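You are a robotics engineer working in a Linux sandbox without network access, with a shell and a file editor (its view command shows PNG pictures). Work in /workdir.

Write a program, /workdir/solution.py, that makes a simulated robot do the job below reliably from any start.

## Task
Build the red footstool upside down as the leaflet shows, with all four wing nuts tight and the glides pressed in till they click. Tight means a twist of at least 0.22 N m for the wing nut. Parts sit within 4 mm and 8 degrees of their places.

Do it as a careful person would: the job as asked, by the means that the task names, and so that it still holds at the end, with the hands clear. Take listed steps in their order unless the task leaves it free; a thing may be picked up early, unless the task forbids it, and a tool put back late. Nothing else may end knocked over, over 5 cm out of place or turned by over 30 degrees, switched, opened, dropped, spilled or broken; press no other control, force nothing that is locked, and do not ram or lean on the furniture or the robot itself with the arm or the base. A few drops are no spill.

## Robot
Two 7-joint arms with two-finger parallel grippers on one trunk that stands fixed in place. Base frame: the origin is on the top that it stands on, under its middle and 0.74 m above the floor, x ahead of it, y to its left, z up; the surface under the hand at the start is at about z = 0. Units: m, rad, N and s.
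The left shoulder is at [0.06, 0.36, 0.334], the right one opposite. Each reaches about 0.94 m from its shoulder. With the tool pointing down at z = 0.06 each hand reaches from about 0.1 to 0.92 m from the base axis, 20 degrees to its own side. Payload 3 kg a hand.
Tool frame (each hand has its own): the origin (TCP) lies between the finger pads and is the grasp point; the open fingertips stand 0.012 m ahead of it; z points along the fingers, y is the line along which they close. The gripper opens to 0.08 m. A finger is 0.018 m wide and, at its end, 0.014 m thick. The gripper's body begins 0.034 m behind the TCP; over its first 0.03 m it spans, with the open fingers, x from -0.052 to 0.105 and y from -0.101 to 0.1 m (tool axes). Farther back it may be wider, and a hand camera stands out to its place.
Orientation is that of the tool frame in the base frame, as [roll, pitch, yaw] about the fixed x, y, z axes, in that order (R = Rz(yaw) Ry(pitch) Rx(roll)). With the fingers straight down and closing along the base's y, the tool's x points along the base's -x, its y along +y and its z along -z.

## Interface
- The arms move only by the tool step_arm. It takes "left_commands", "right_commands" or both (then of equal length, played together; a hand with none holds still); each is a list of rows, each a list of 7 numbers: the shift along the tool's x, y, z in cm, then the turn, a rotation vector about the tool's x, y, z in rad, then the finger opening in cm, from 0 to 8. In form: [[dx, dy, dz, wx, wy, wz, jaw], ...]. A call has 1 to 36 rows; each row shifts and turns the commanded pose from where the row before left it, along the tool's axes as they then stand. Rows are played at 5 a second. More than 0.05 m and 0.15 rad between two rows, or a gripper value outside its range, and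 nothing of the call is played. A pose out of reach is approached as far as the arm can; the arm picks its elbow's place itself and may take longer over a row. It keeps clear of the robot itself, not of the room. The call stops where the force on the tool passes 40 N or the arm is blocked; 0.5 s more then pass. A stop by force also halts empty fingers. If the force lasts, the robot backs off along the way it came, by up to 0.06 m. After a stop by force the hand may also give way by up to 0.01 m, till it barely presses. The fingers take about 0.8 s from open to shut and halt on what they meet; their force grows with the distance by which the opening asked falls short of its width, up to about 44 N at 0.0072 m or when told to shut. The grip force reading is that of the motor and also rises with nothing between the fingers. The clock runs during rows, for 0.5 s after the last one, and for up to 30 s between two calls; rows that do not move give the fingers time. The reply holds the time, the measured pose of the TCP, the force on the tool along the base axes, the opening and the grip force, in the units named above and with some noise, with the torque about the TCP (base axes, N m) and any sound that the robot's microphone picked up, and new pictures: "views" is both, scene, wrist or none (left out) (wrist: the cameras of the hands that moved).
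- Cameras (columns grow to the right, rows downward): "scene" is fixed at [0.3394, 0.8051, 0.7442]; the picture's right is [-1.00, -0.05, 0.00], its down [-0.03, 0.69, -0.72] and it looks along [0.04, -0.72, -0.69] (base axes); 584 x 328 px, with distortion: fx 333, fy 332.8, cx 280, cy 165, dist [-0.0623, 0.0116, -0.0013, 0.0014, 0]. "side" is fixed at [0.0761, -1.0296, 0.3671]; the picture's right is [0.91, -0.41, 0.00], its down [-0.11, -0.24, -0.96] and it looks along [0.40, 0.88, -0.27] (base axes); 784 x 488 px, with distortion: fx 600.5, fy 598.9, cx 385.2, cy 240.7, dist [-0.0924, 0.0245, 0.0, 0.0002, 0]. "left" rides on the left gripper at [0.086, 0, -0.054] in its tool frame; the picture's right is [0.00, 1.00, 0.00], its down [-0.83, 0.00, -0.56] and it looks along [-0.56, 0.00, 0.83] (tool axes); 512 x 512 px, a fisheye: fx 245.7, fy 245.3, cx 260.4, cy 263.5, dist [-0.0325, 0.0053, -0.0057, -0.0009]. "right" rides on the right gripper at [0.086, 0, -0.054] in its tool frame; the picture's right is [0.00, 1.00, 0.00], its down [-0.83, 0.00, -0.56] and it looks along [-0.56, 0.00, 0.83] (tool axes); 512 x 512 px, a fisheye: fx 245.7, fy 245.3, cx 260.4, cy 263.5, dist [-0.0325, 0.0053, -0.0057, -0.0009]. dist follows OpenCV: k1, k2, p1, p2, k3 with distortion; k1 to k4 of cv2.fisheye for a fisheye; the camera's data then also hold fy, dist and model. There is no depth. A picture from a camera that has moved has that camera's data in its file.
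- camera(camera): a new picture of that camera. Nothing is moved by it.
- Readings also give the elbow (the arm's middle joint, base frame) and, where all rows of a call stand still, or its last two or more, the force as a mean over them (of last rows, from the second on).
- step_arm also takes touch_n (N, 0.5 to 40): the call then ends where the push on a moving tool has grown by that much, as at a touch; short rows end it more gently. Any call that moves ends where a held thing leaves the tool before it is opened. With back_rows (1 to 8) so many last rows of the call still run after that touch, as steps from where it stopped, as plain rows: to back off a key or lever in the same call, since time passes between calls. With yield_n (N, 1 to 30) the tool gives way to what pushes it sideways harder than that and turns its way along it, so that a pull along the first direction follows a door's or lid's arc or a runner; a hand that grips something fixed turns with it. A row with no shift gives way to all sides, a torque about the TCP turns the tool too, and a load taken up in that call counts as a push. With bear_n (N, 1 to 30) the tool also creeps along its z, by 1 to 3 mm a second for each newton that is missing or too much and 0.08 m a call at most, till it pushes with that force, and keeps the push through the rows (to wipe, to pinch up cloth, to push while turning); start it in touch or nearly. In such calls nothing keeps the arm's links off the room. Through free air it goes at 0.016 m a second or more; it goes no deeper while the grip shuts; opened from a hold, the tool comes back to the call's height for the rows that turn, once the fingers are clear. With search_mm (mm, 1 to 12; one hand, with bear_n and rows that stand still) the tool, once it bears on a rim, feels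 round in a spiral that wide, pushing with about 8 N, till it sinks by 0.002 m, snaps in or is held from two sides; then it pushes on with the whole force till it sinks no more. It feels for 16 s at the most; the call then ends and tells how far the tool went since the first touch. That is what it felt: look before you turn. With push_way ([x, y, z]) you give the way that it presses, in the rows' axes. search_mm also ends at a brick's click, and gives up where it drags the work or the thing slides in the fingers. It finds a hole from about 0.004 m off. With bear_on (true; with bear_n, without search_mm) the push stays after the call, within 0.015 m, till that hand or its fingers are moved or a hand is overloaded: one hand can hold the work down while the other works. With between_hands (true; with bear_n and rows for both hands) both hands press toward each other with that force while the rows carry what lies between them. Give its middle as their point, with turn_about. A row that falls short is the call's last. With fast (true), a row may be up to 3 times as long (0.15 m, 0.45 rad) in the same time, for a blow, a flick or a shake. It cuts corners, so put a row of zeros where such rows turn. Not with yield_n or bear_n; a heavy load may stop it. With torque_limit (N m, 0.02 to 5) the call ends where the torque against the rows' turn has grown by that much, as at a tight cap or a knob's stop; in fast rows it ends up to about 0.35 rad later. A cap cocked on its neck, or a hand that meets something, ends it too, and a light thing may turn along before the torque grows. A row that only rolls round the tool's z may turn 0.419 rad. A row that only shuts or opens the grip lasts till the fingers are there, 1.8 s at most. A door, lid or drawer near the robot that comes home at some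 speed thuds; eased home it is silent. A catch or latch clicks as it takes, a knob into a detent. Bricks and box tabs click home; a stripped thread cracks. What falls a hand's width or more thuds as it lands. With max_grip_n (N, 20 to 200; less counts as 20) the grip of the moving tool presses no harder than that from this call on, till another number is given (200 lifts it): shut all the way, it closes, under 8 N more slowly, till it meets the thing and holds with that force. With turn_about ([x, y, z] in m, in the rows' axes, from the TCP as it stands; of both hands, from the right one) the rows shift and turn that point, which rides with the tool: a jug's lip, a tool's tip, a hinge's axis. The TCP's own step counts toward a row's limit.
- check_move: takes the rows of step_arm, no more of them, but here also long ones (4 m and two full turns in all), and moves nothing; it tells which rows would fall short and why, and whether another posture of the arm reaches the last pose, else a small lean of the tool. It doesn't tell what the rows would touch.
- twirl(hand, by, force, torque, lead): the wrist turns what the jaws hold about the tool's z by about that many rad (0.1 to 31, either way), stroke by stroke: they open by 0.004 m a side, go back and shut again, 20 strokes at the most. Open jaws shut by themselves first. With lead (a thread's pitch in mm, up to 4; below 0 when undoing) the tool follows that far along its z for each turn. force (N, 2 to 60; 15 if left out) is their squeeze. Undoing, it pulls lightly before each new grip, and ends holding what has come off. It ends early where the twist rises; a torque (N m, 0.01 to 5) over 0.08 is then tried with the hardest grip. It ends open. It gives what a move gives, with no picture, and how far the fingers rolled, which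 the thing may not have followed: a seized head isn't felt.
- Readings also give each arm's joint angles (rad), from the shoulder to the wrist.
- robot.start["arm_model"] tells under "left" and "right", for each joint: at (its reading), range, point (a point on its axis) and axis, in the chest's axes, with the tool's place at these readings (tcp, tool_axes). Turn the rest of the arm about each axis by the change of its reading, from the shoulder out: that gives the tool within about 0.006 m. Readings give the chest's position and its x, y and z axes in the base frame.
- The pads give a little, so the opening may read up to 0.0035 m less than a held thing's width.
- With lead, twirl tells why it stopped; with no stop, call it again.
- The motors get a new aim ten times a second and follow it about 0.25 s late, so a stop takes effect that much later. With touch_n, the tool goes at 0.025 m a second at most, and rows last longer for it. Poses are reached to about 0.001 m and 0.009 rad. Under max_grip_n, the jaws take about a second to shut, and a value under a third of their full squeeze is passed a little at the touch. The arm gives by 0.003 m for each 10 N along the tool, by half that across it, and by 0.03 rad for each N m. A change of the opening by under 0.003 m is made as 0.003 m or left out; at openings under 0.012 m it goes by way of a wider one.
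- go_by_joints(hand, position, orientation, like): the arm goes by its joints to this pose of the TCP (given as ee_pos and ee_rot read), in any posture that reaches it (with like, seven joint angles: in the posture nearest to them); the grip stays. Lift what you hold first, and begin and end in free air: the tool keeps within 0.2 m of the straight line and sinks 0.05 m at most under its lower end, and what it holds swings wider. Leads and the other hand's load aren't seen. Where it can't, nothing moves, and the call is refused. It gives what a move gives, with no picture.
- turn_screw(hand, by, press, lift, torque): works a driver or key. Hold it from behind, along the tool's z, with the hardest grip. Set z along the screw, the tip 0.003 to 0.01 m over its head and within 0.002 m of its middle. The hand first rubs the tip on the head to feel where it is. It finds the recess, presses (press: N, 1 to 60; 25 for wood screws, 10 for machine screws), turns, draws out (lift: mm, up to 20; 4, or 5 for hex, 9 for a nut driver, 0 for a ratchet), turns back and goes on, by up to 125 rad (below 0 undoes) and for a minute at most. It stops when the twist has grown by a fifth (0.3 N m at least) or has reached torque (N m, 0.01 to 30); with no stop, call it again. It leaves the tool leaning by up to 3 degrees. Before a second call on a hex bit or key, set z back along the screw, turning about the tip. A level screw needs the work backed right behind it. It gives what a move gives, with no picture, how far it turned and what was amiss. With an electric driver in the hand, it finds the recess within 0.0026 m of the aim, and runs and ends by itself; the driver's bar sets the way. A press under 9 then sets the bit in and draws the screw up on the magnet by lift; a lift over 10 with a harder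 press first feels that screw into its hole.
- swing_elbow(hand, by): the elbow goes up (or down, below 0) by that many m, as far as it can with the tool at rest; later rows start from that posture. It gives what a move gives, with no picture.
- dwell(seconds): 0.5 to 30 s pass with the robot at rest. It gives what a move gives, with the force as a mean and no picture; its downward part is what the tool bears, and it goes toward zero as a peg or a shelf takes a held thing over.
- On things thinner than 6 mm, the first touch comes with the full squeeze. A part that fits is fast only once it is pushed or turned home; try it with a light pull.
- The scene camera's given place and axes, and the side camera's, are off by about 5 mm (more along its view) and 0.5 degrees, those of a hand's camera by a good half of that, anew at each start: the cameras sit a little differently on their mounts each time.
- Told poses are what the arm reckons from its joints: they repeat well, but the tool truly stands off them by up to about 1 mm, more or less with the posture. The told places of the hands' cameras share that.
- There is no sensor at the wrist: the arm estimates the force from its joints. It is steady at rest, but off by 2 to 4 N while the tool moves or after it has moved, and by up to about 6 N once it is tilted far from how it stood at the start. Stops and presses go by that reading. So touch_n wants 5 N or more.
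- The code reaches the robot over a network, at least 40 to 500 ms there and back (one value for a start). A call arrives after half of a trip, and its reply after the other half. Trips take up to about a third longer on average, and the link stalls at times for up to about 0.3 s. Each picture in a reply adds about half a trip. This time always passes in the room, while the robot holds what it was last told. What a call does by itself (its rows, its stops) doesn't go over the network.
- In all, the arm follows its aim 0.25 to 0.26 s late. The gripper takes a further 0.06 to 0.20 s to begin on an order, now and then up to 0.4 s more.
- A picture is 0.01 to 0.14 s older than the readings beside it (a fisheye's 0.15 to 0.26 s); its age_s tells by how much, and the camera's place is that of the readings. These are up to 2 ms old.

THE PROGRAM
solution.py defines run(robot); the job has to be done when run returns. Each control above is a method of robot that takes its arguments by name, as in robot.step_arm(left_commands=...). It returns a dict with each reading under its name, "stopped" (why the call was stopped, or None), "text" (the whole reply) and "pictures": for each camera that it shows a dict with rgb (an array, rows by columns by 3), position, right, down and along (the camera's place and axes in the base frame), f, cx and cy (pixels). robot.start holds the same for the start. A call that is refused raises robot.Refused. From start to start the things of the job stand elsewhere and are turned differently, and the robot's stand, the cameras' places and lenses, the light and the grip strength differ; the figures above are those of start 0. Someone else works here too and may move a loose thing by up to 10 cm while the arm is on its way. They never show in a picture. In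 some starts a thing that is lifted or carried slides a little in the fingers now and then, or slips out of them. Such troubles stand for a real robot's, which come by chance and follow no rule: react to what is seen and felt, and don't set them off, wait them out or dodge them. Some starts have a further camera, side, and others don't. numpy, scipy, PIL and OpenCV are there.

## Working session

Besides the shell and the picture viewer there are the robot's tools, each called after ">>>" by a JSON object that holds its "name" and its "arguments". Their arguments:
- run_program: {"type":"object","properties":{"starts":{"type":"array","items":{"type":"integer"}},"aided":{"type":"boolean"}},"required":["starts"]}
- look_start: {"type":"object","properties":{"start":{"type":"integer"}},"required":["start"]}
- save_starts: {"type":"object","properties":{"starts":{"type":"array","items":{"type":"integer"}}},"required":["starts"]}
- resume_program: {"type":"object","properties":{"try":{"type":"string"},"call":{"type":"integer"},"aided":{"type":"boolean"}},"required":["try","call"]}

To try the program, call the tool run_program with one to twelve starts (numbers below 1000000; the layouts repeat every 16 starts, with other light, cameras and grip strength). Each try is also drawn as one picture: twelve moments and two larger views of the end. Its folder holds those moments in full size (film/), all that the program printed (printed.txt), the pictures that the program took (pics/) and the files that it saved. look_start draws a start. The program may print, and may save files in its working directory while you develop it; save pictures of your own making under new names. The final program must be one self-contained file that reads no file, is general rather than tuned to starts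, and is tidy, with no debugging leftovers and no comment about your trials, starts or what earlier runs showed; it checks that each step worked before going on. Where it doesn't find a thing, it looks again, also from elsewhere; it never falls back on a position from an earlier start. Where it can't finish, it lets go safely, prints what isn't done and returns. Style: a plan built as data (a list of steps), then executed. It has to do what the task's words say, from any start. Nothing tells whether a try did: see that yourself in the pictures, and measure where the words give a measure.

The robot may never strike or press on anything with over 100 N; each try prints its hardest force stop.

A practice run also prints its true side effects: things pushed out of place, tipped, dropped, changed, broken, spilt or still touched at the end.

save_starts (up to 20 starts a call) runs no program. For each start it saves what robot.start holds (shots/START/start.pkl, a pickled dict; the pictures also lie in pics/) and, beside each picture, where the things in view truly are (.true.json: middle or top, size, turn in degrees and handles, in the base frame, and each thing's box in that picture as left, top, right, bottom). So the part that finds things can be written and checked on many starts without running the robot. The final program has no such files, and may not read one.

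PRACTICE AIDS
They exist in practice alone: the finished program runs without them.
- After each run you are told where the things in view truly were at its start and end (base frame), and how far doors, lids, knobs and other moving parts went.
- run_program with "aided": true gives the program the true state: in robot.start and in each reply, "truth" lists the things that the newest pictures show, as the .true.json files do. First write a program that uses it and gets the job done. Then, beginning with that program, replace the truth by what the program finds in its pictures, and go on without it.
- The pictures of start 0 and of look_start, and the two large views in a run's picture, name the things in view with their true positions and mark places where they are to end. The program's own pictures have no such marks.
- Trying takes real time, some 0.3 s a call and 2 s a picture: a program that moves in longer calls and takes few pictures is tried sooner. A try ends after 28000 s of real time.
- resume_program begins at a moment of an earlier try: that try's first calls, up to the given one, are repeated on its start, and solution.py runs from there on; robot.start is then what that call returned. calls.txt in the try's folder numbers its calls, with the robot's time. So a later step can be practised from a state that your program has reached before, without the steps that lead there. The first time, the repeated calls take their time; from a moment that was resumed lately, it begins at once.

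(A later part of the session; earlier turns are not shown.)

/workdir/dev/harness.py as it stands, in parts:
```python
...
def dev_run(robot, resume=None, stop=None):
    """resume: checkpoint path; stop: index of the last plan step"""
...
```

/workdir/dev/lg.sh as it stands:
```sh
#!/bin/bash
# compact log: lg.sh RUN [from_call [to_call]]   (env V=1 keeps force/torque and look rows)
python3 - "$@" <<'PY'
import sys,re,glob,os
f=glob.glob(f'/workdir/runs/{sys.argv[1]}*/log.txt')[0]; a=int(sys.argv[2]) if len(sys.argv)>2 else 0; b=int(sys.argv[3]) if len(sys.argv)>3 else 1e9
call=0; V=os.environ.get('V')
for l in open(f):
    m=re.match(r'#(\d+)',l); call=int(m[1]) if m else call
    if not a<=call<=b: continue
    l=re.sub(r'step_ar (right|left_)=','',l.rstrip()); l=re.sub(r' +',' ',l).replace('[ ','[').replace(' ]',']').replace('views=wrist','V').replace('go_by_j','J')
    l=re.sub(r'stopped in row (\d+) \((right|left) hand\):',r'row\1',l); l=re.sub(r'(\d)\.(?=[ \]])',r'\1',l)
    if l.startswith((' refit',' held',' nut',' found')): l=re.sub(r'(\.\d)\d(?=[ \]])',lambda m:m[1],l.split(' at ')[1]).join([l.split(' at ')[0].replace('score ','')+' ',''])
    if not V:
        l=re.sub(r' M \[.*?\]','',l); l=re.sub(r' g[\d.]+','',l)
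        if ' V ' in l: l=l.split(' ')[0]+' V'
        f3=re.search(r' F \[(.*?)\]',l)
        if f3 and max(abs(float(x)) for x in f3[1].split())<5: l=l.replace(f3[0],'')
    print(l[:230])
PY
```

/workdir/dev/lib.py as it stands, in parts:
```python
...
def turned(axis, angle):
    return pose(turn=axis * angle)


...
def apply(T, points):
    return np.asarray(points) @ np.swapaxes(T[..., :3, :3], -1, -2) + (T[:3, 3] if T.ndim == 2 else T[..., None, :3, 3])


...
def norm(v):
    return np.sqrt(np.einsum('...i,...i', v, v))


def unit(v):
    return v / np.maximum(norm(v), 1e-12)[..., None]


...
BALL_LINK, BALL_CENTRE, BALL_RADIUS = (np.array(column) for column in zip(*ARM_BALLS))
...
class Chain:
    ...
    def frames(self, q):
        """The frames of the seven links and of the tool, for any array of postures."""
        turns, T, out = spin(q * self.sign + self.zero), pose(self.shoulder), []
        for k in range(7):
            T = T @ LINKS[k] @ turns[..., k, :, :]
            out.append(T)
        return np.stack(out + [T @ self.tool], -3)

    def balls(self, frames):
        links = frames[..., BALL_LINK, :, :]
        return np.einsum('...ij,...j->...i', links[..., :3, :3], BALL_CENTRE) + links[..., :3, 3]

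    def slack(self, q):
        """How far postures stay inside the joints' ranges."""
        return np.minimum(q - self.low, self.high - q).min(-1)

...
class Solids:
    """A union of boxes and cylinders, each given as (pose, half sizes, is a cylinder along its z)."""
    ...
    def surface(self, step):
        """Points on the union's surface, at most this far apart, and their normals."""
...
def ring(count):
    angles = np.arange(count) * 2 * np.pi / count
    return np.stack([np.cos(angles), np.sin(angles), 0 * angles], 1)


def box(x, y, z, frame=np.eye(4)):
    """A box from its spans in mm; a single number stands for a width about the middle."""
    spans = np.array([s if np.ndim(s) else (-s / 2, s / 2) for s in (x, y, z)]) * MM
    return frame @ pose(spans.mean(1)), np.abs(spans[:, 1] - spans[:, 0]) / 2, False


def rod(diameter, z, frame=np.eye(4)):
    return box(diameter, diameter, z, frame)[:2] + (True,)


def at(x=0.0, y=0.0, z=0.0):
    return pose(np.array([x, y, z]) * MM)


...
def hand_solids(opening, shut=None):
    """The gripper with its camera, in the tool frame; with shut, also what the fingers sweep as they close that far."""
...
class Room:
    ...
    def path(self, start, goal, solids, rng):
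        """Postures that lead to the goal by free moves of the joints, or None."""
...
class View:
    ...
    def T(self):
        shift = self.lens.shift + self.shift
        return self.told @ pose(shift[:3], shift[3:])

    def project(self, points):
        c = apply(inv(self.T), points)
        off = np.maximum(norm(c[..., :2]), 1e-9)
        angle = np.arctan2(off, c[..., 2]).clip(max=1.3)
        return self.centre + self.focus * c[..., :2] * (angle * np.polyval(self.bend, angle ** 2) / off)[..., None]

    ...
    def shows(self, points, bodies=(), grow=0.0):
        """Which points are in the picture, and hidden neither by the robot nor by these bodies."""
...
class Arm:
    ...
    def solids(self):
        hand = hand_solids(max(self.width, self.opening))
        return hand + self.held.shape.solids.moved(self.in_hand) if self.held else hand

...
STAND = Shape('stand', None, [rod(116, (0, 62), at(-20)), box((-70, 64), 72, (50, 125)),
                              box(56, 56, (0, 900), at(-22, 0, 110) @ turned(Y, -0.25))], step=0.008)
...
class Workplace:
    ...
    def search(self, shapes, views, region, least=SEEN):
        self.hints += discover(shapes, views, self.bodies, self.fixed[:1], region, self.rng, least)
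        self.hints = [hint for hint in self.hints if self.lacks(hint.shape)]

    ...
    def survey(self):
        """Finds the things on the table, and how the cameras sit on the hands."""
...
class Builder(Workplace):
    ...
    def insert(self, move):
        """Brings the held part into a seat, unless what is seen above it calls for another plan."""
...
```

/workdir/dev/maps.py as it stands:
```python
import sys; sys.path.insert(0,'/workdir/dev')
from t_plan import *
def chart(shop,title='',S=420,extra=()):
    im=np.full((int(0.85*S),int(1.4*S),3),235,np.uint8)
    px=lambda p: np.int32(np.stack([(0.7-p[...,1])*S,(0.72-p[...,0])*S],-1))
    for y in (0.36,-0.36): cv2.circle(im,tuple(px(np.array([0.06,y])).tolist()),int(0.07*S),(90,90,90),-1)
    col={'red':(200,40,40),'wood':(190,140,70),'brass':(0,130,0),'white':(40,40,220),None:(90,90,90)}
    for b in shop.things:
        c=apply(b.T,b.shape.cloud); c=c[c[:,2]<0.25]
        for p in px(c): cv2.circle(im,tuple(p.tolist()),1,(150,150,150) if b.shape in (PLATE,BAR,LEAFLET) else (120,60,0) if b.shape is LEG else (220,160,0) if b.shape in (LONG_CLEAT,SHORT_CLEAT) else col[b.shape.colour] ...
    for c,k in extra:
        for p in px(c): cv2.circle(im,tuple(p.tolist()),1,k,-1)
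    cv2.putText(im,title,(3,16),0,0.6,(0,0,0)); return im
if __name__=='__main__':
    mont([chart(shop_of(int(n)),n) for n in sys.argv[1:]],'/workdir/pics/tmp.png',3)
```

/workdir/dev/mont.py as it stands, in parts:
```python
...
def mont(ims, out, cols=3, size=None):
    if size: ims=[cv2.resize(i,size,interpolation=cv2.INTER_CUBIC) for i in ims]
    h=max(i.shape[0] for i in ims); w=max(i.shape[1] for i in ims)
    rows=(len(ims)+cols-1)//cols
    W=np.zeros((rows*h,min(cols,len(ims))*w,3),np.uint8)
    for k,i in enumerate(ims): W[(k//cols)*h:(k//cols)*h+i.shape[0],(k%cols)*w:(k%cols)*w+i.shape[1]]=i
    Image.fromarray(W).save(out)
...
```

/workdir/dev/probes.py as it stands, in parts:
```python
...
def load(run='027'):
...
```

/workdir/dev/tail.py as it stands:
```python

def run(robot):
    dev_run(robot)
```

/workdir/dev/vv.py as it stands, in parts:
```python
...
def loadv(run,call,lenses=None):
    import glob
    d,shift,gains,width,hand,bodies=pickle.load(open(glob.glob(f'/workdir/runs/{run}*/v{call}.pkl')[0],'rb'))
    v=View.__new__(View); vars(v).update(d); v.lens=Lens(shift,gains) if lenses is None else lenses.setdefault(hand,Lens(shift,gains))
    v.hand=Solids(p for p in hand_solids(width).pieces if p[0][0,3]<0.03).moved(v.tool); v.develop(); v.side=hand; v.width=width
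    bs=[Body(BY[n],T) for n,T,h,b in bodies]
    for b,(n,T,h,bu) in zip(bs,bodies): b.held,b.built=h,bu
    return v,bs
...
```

View /workdir/pics/tmp.png

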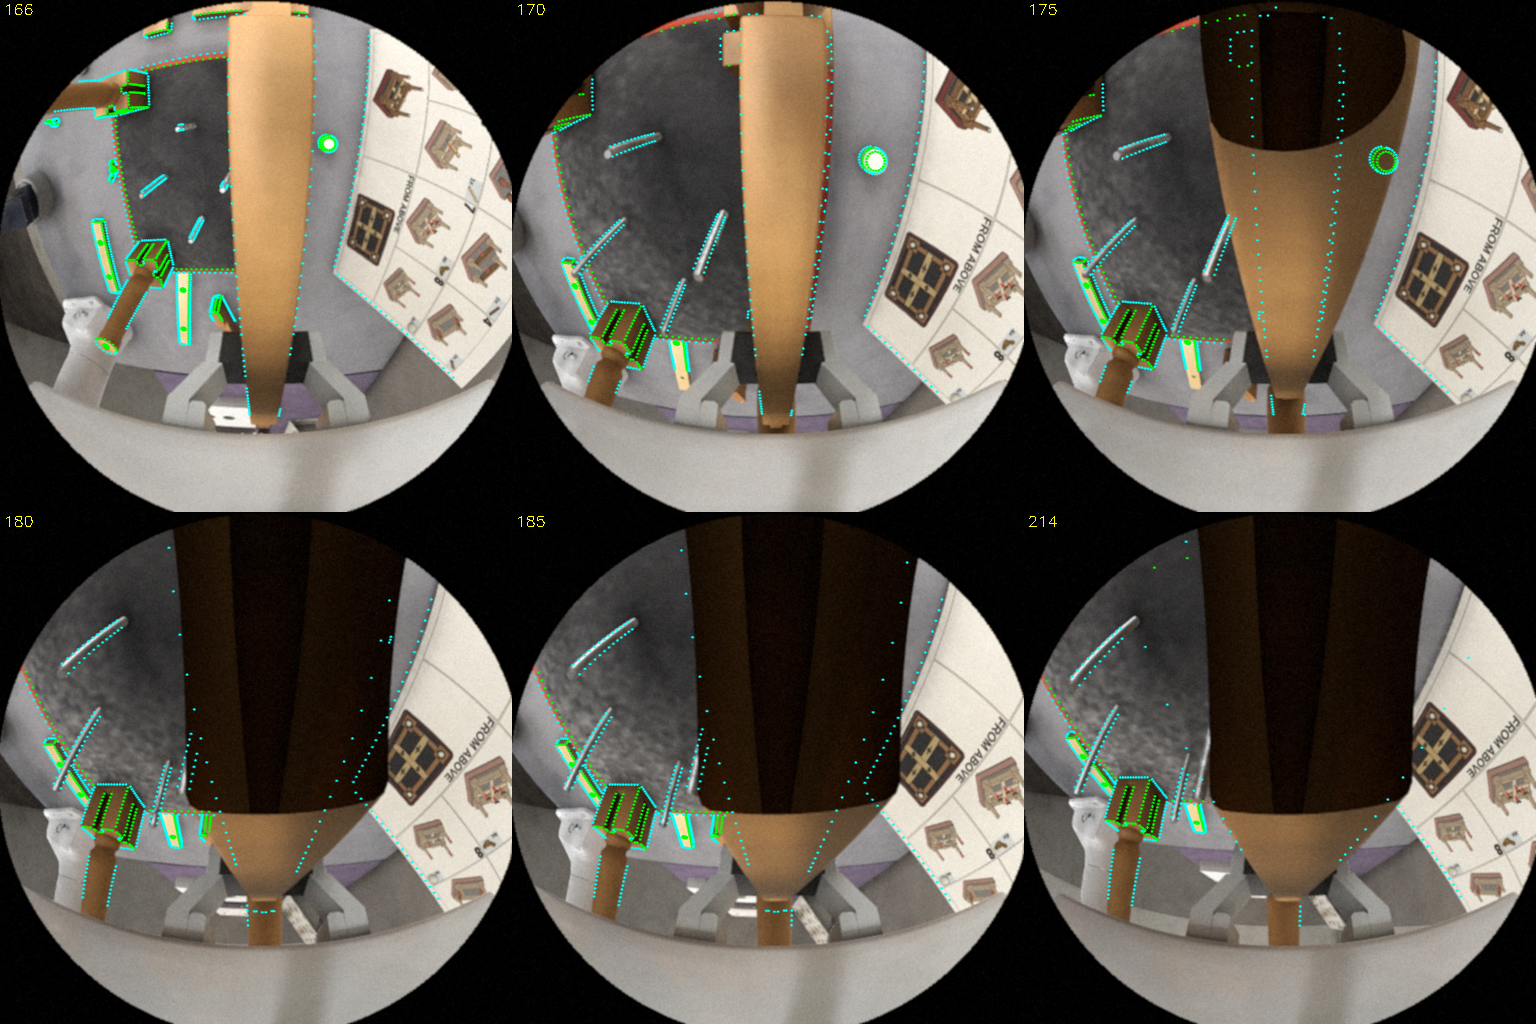

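```bash
cd /workdir && python3 dev/vv.py 028 1.0 1 111 115 117 53 56 138
```

```text
(no output)
```

View /workdir/pics/tmp.png

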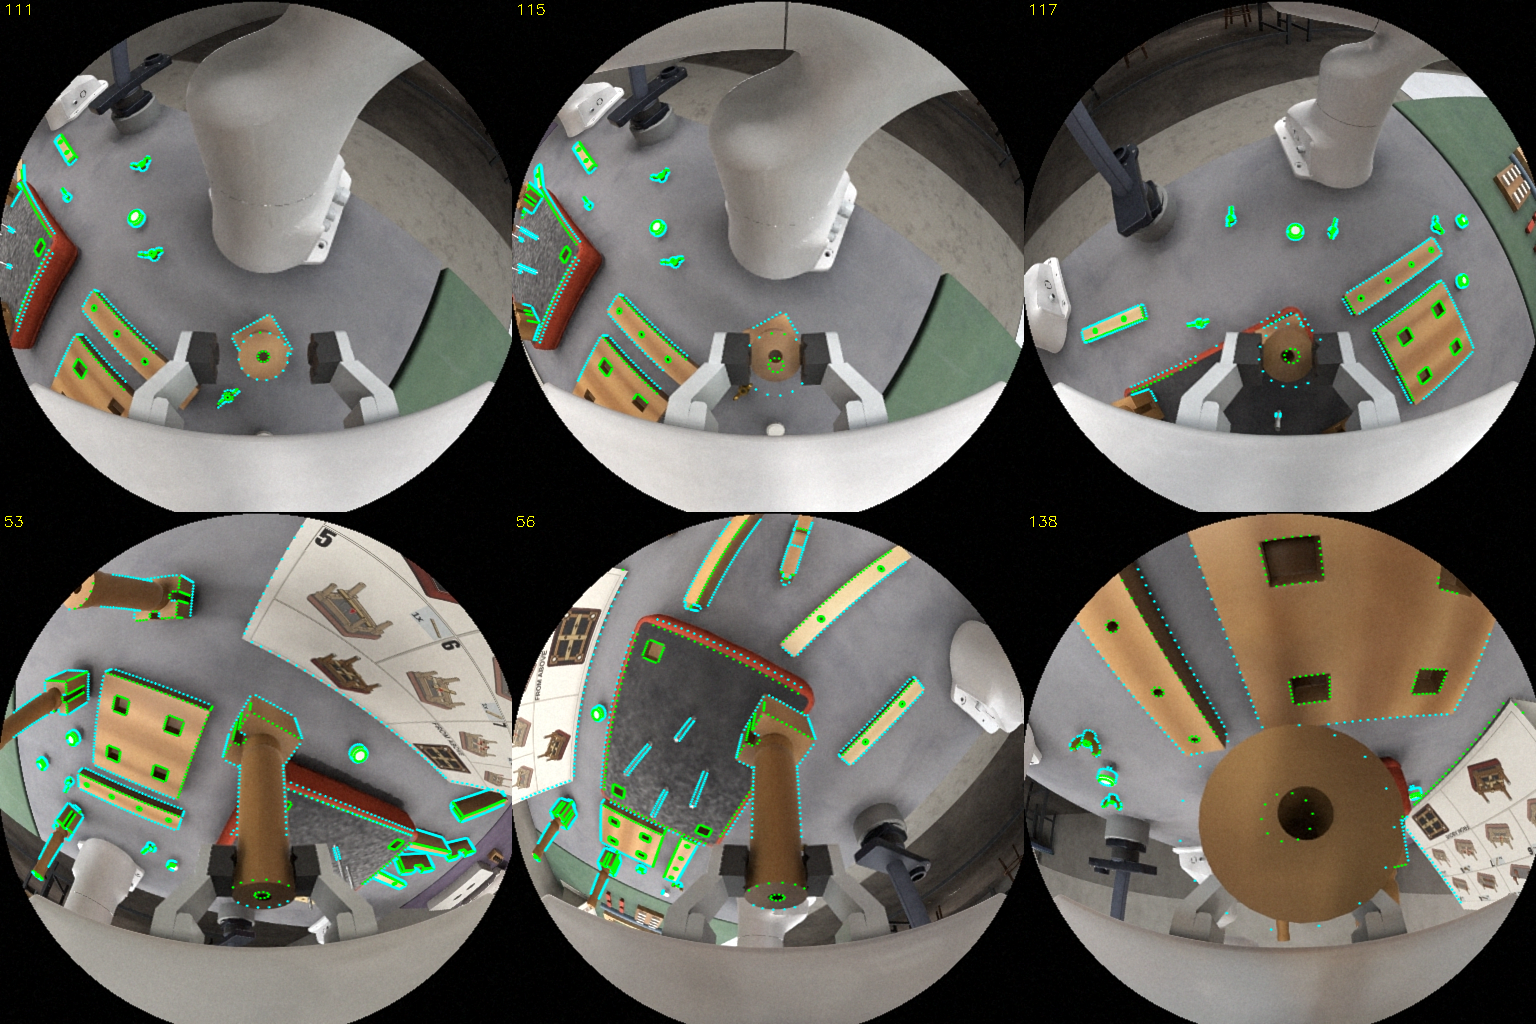

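```bash
cd /workdir
sed -i 's/,3)$/,4)/; s/S=420/S=340/' dev/maps.py; python3 dev/maps.py 0 1 2 3 4 5 6 7 8 9 10 11 12 13 14 15; python3 -c "
import pickle; s=pickle.load(open('shots/14/start.pkl','rb')); print(s['arm_model']['left']['range'], s['arm_model']['right']['range'])"
```

```text
[[-2.86234, 2.86234], [-1.72788, 1.72788], [-2.86234, 2.86234], [0.10472, 3.03687], [-2.86234, 2.86234], [-0.57596, 3.12414], [-3.64774, 2.07694]] [[-2.86234, 2.86234], [-1.72788, 1.72788], [-2.86234, 2.86234], [0.10472, 3.03687], [-2.86234, 2.86234], [-0.57596, 3.12414], [-3.64774, 2.07694]]
```

View /workdir/pics/tmp.png

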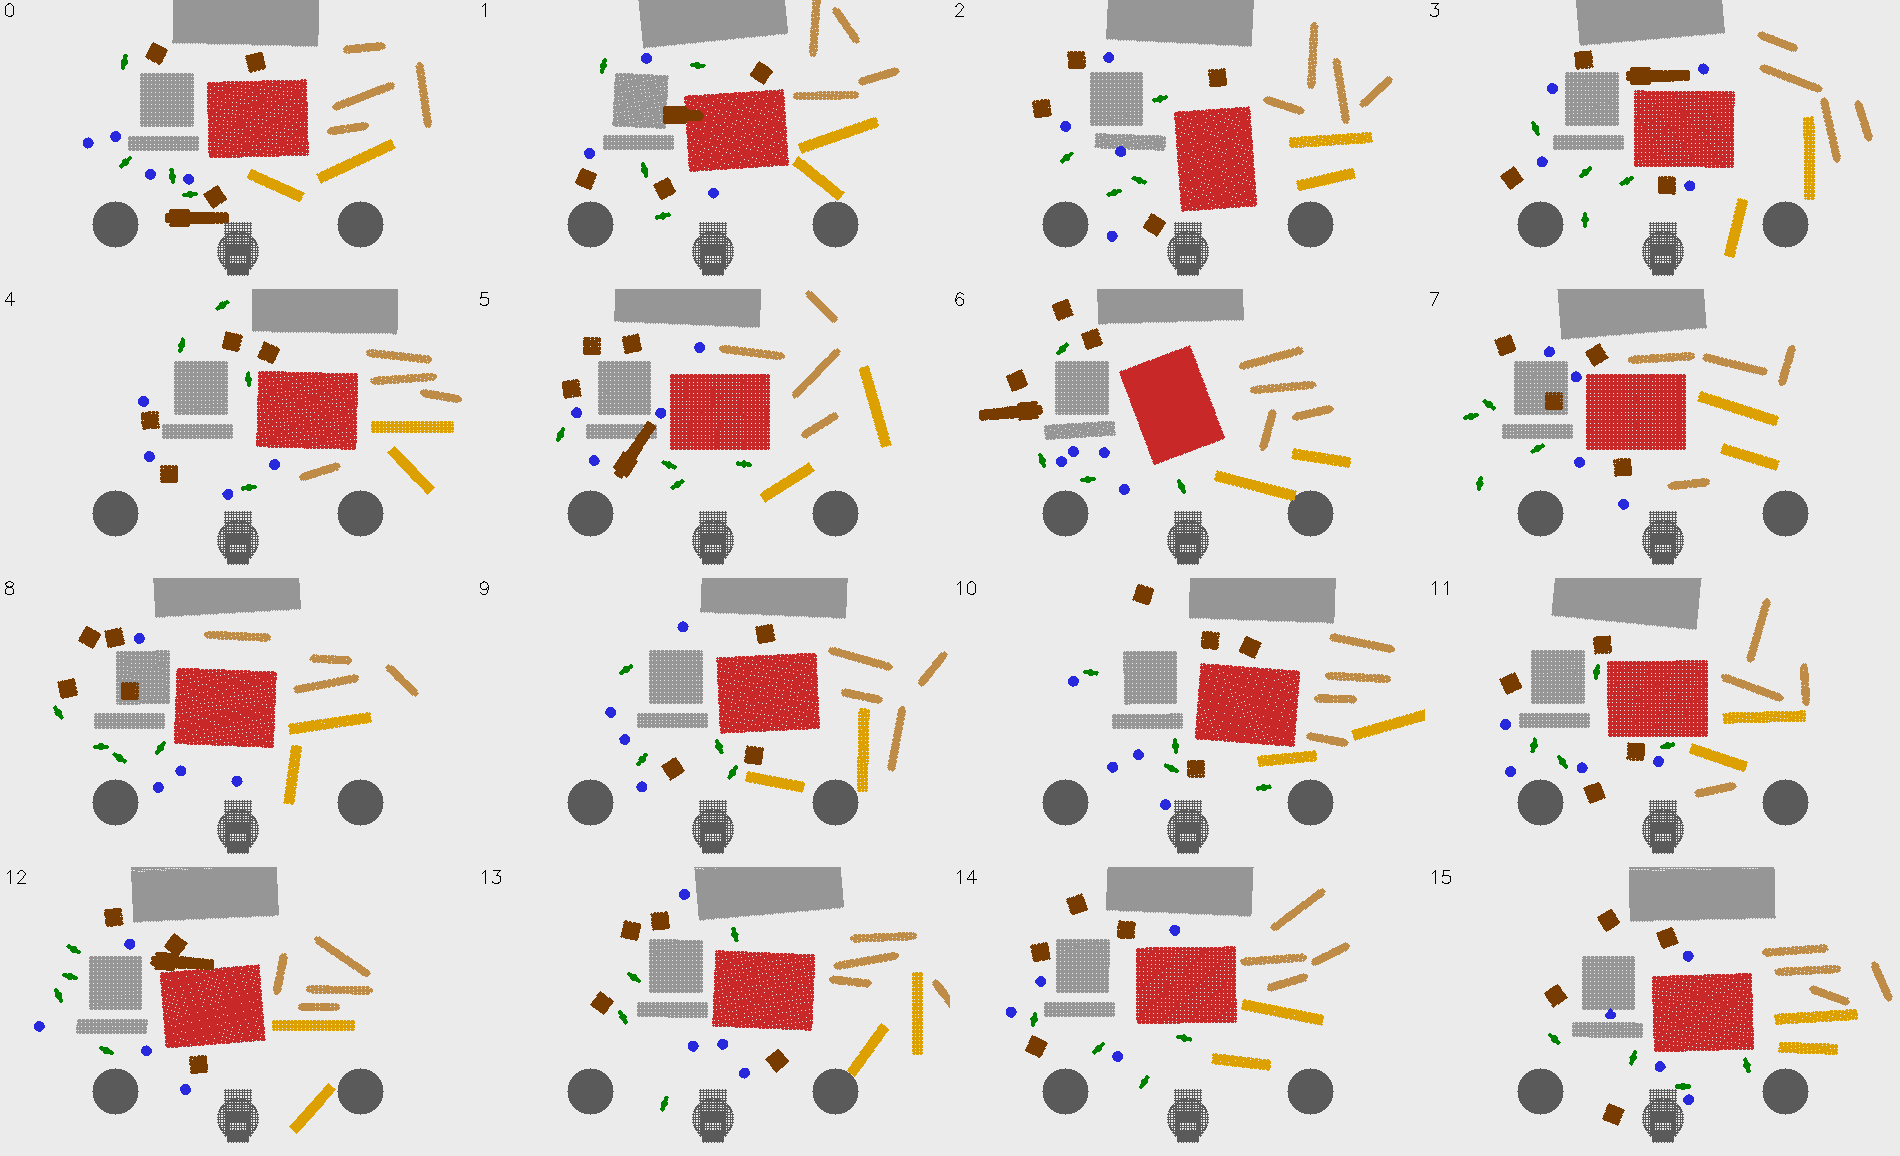

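```bash
cd /workdir && cat > dev/t_stand.py <<'EOF'
import sys; sys.path.insert(0,'/workdir/dev')
from vv import *
def wire(im,v,solids,M,col):
    for frame,half,rnd in solids.pieces:
        segs=[]
        if rnd:
            r=ring(40)*half[0]
            for z in (-half[2],half[2]): segs.append(np.vstack([r,r[:1]])+Z*z)
        else:
            for k in range(3):
                for a,b in itertools.product((-1,1),repeat=2):
                    p=np.zeros((30,3)); p[:,k]=np.linspace(-1,1,30); p[:,(k+1)%3]=a; p[:,(k+2)%3]=b; segs.append(p*half)
        for s in segs:
            px=v.project(apply(frame,s))@M[:,:2].T+M[:,2]
            cv2.polylines(im,[np.int32(px*16)],False,col,1,cv2.LINE_AA,4)
def crop(v,p,size,out=460,solids=None,gamma=0.6):
    c=v.project(np.array(p)); z=out/(2*size); M=np.array([[z,0,-(c[0]-size)*z+(z-1)/2],[0,z,-(c[1]-size)*z+(z-1)/2]])
    im=cv2.warpAffine(np.uint8((v.rgb/255)**gamma*255),M,(out,out),flags=cv2.INTER_CUBIC)
    if solids: wire(im,v,solids,M,(255,255,0))
    return im
def pool(runs):
    import glob,re
    for run in runs:
        for f in glob.glob(f'/workdir/runs/{run}*/v*.pkl'):
            try: yield run,re.search(r'v(\d+).pkl',f)[1],loadv(run,re.search(r'v(\d+).pkl',f)[1])[0]
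            except Exception as e: pass
if __name__=='__main__':
    p=np.array([0.0,0,0.08]); cands=[]
    for run,c,v in pool(['028','012','014','016','025']):
        px=v.project(p)
        if norm(px-256)<200 and px[1]<380 and v.shows(p[None])[0]: cands.append((v,run,c))
    eyes=np.array([v.T[:3,3] for v,_,_ in cands]); d=norm(eyes-p); ways=unit(eyes-p)
    chosen=[d.argmin()]
    for _ in range(7): chosen.append((np.min([norm(ways-ways[k]) for k in chosen],0)/d**1.0).argmax())
    ims=[]
    for k in chosen:
        v,run,c=cands[k]; print(run,c,eyes[k]); ims.append(crop(v,p,245*0.14/d[k],solids=STAND.solids))
    mont(ims,'/workdir/pics/tmp.png',4)
EOF
python3 dev/t_stand.py
```

```text
028 325 [0.045 0.006 0.294]
028 134 [0.384 0.371 0.071]
028 355 [ 0.226 -0.11   0.294]
028 338 [0.193 0.154 0.294]
028 321 [-0.031 -0.074  0.374]
028 286 [0.069 0.177 0.374]
028 329 [0.279 0.007 0.295]
028 292 [0.013 0.08  0.374]
```

View /workdir/pics/tmp.png

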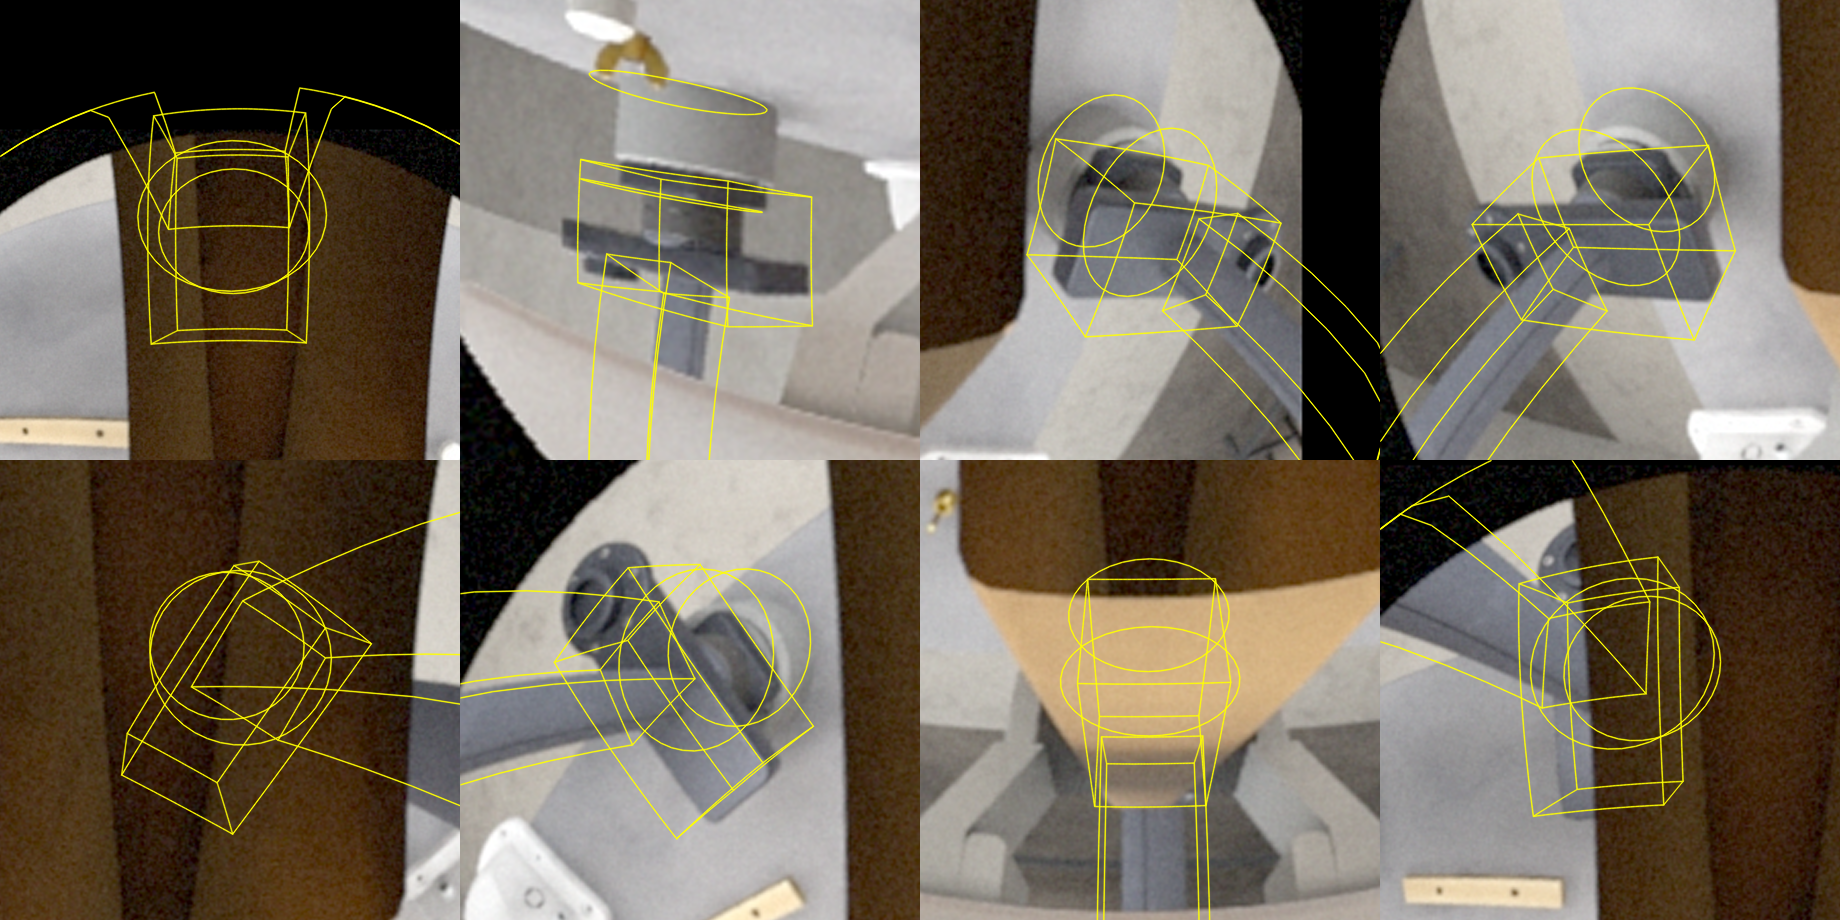

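```bash
cd /workdir && cat > dev/t_stand2.py <<'EOF'
from t_stand import *
S=Solids([rod(102,(0,48),at(-18)),box((-55,17),72,(48,62)),rod(56,(62,92),at(-18)),box((-105,60),54,(90,110)),box(34,34,(0,900),at(-12,0,105)@turned(Y,-0.25))])
p=np.array([0.0,0,0.08]); vs=[loadv('028',c)[0] for c in (134,138,117,115,338,286)]+[survey(14)[0][k] for k in (2,7)]
mont([crop(v,p,245*0.14/norm(v.T[:3,3]-p),solids=S) for v in vs],'/workdir/pics/tmp.png',4)
EOF
cd dev && python3 t_stand2.py
```

```text
(no output)
```

View /workdir/pics/tmp.png

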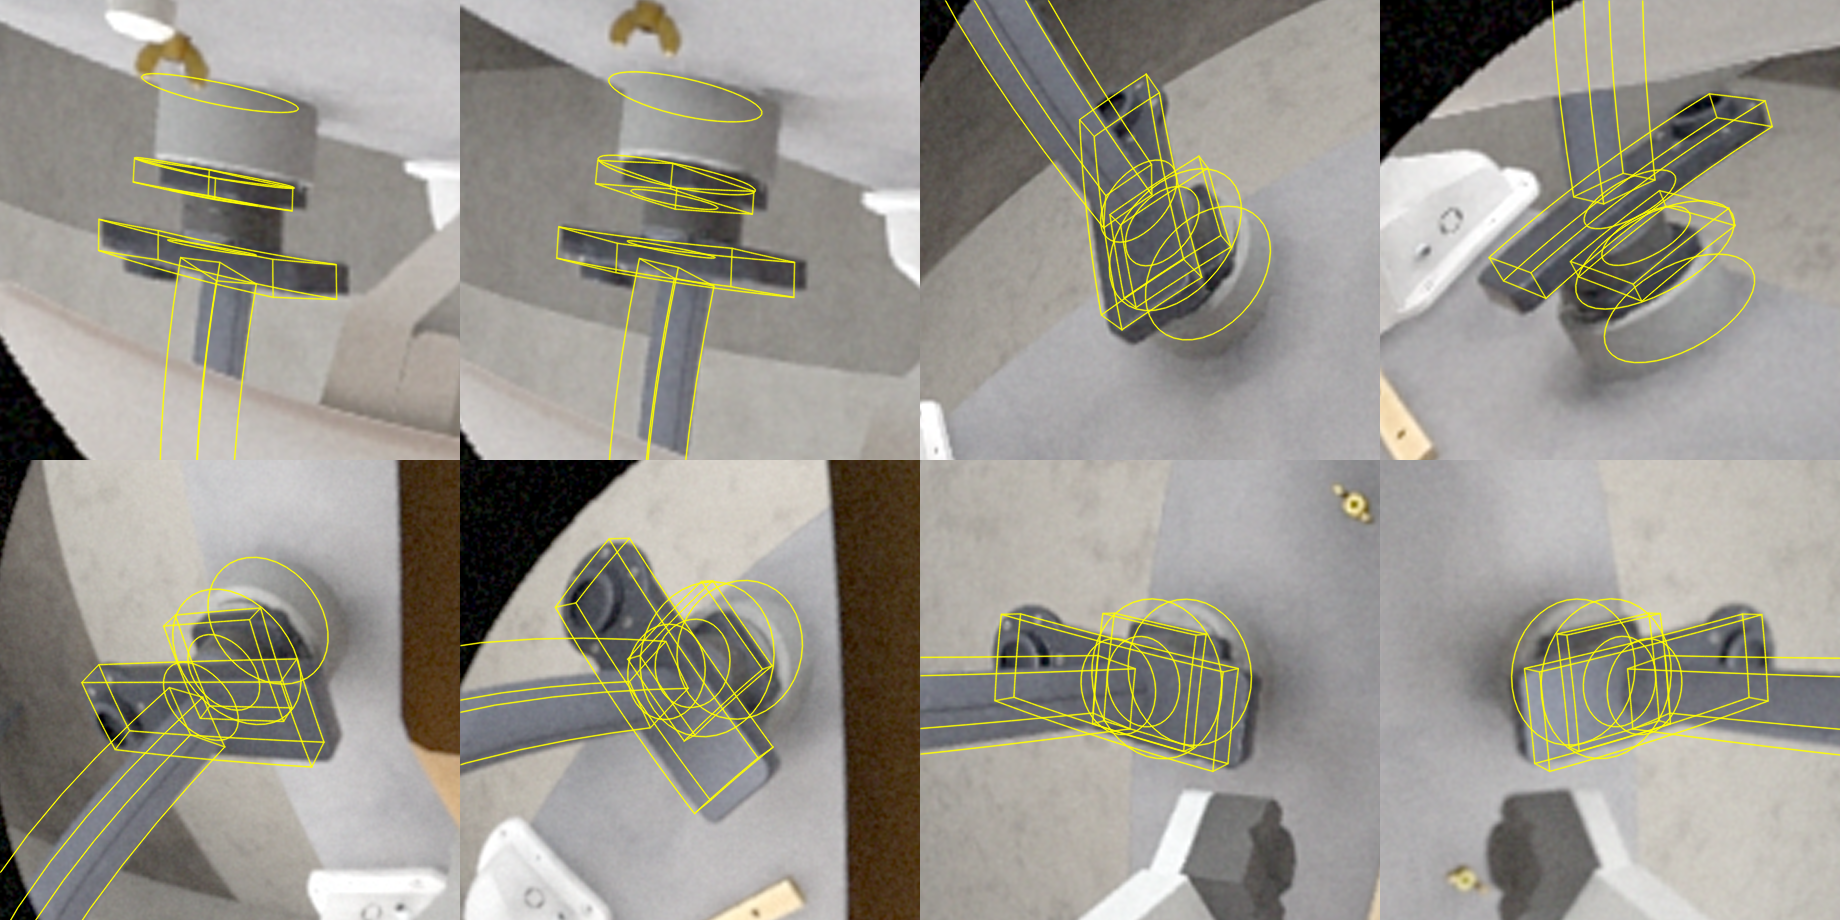

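```bash
cd /workdir/dev && cat > t_probe2.py <<'EOF'
from probes import *
res=load(); hand=hand_solids(0.03)
groups={'body':[0,1],'box':[2],'cam':[3,4],'l7':[5],'fing':list(range(6,12))}
pts={k:Solids([hand.pieces[i] for i in v]).surface(0.004)[0] for k,v in groups.items()}
rows=[]
for r in res:
    if r[0]=='none' or 'meet' not in r[0] or r[6]>0.002 or r[2]<0.03 or L.chain.slack(r[4])<0.03: continue
    q=r[4]; F=L.chain.frames(q); T=F[7]; b=L.chain.balls(F)
    for name,c in (('L',(0.06,0.36)),('R',(0.06,-0.36))):
        if norm(T[:2,3]-c)>0.26: continue
        d={}
        for k,p in pts.items():
            w=apply(T,p); rad=norm(w[:,:2]-c); i=rad.argmin(); d[k]=(rad[i],w[i,2],np.degrees(np.arctan2(*(w[i,:2]-c)[::-1])))
        rad=norm(b[BALL_LINK>3,:2]-c)-BALL_RADIUS[BALL_LINK>3]; i=rad.argmin(); d['link']=(rad[i],b[BALL_LINK>3][i,2],0)
        k=min(d,key=lambda k:d[k][0])
        rows.append((k,name,r[0][-9:],*d[k],{j:int(v[0]*1000) for j,v in d.items()}))
for k in list(groups)+['link']:
    sel=[r for r in rows if r[0]==k and 'body' in r[2]]
    print(k,len(sel)); print('   ',' '.join(f'{r[1]}r{r[3]*1000:.0f}z{r[4]*1000:.0f}b{r[5]:.0f}' for r in sorted(sel,key=lambda r:r[3])))
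EOF
python3 t_probe2.py
```

```text
body 68
    Rr83z178b83 Rr89z124b119 Rr91z147b68 Rr91z55b-20 Rr92z55b85 Rr93z56b70 Rr93z55b83 Rr94z108b25 Rr94z55b72 Rr94z49b98 Rr94z55b52 Rr94z120b62 Rr95z154b43 Rr95z108b7 Rr95z55b54 Rr95z90b16 Rr96z108b4 Rr96z188b21 Rr96z55b117 Rr96z123b6 Rr96z116b71 Rr96z56b21 Rr96z144b51 Rr97z114b49 Rr97z188b-0 Rr98z114b74 Rr98z123b16 Rr98z119b66 Rr98z49b102 Rr98z56b33 Rr99z132b82 Rr99z56b60 Lr99z108b-11 Rr99z53b49 Rr99z143b64 Rr99z121b37 Rr100z108b4 Rr100z123b63 Rr100z55b38 Rr100z65b84 Lr100z90b-49 Rr101z123b82 Rr101z86b11 Rr101z123b7 Rr101z132b76 Rr101z63b56 Rr101z211b74 Rr101z56b-11 Rr102z134b65 Rr102z55b46 Rr102z121b39 Rr102z62b53 Rr102z126b68 Rr102z56b60 Rr103z120b48 Rr103z121b58 Rr103z147b44 Rr103z108b26 Rr104z49b17 Rr104z129b28 Rr104z117b70 Rr106z43b45 Rr115z86b112 Lr119z90b-90 Rr138z55b80 Rr141z204b89 Lr153z157b-96 Rr171z55b60
box 0
    
cam 20
    Rr74z172b47 Rr95z159b63 Rr99z81b-15 Lr101z107b-17 Rr101z114b80 Rr101z107b14 Rr102z107b68 Rr102z114b69 Rr102z81b19 Lr103z107b-54 Rr103z114b47 Rr103z114b66 Rr103z87b65 Rr103z81b66 Rr103z114b71 Rr104z146b21 Rr104z125b58 Rr104z111b52 Rr104z146b32 Lr111z107b-56
l7 0
    
fing 0
    
link 33
    Rr64z140b0 Rr66z213b0 Rr67z140b0 Rr69z255b0 Rr70z257b0 Lr70z244b0 Rr71z237b0 Rr73z140b0 Rr73z236b0 Rr76z213b0 Rr79z140b0 Lr82z242b0 Rr82z140b0 Rr83z140b0 Rr85z140b0 Rr90z140b0 Rr91z140b0 Rr93z242b0 Rr94z154b0 Rr94z154b0 Rr94z154b0 Rr95z242b0 Rr96z154b0 Rr99z154b0 Rr100z154b0 Rr101z242b0 Rr102z242b0 Rr104z242b0 Lr112z525b0 Lr130z235b0 Rr132z205b0 Rr132z295b0 Lr170z458b0
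```

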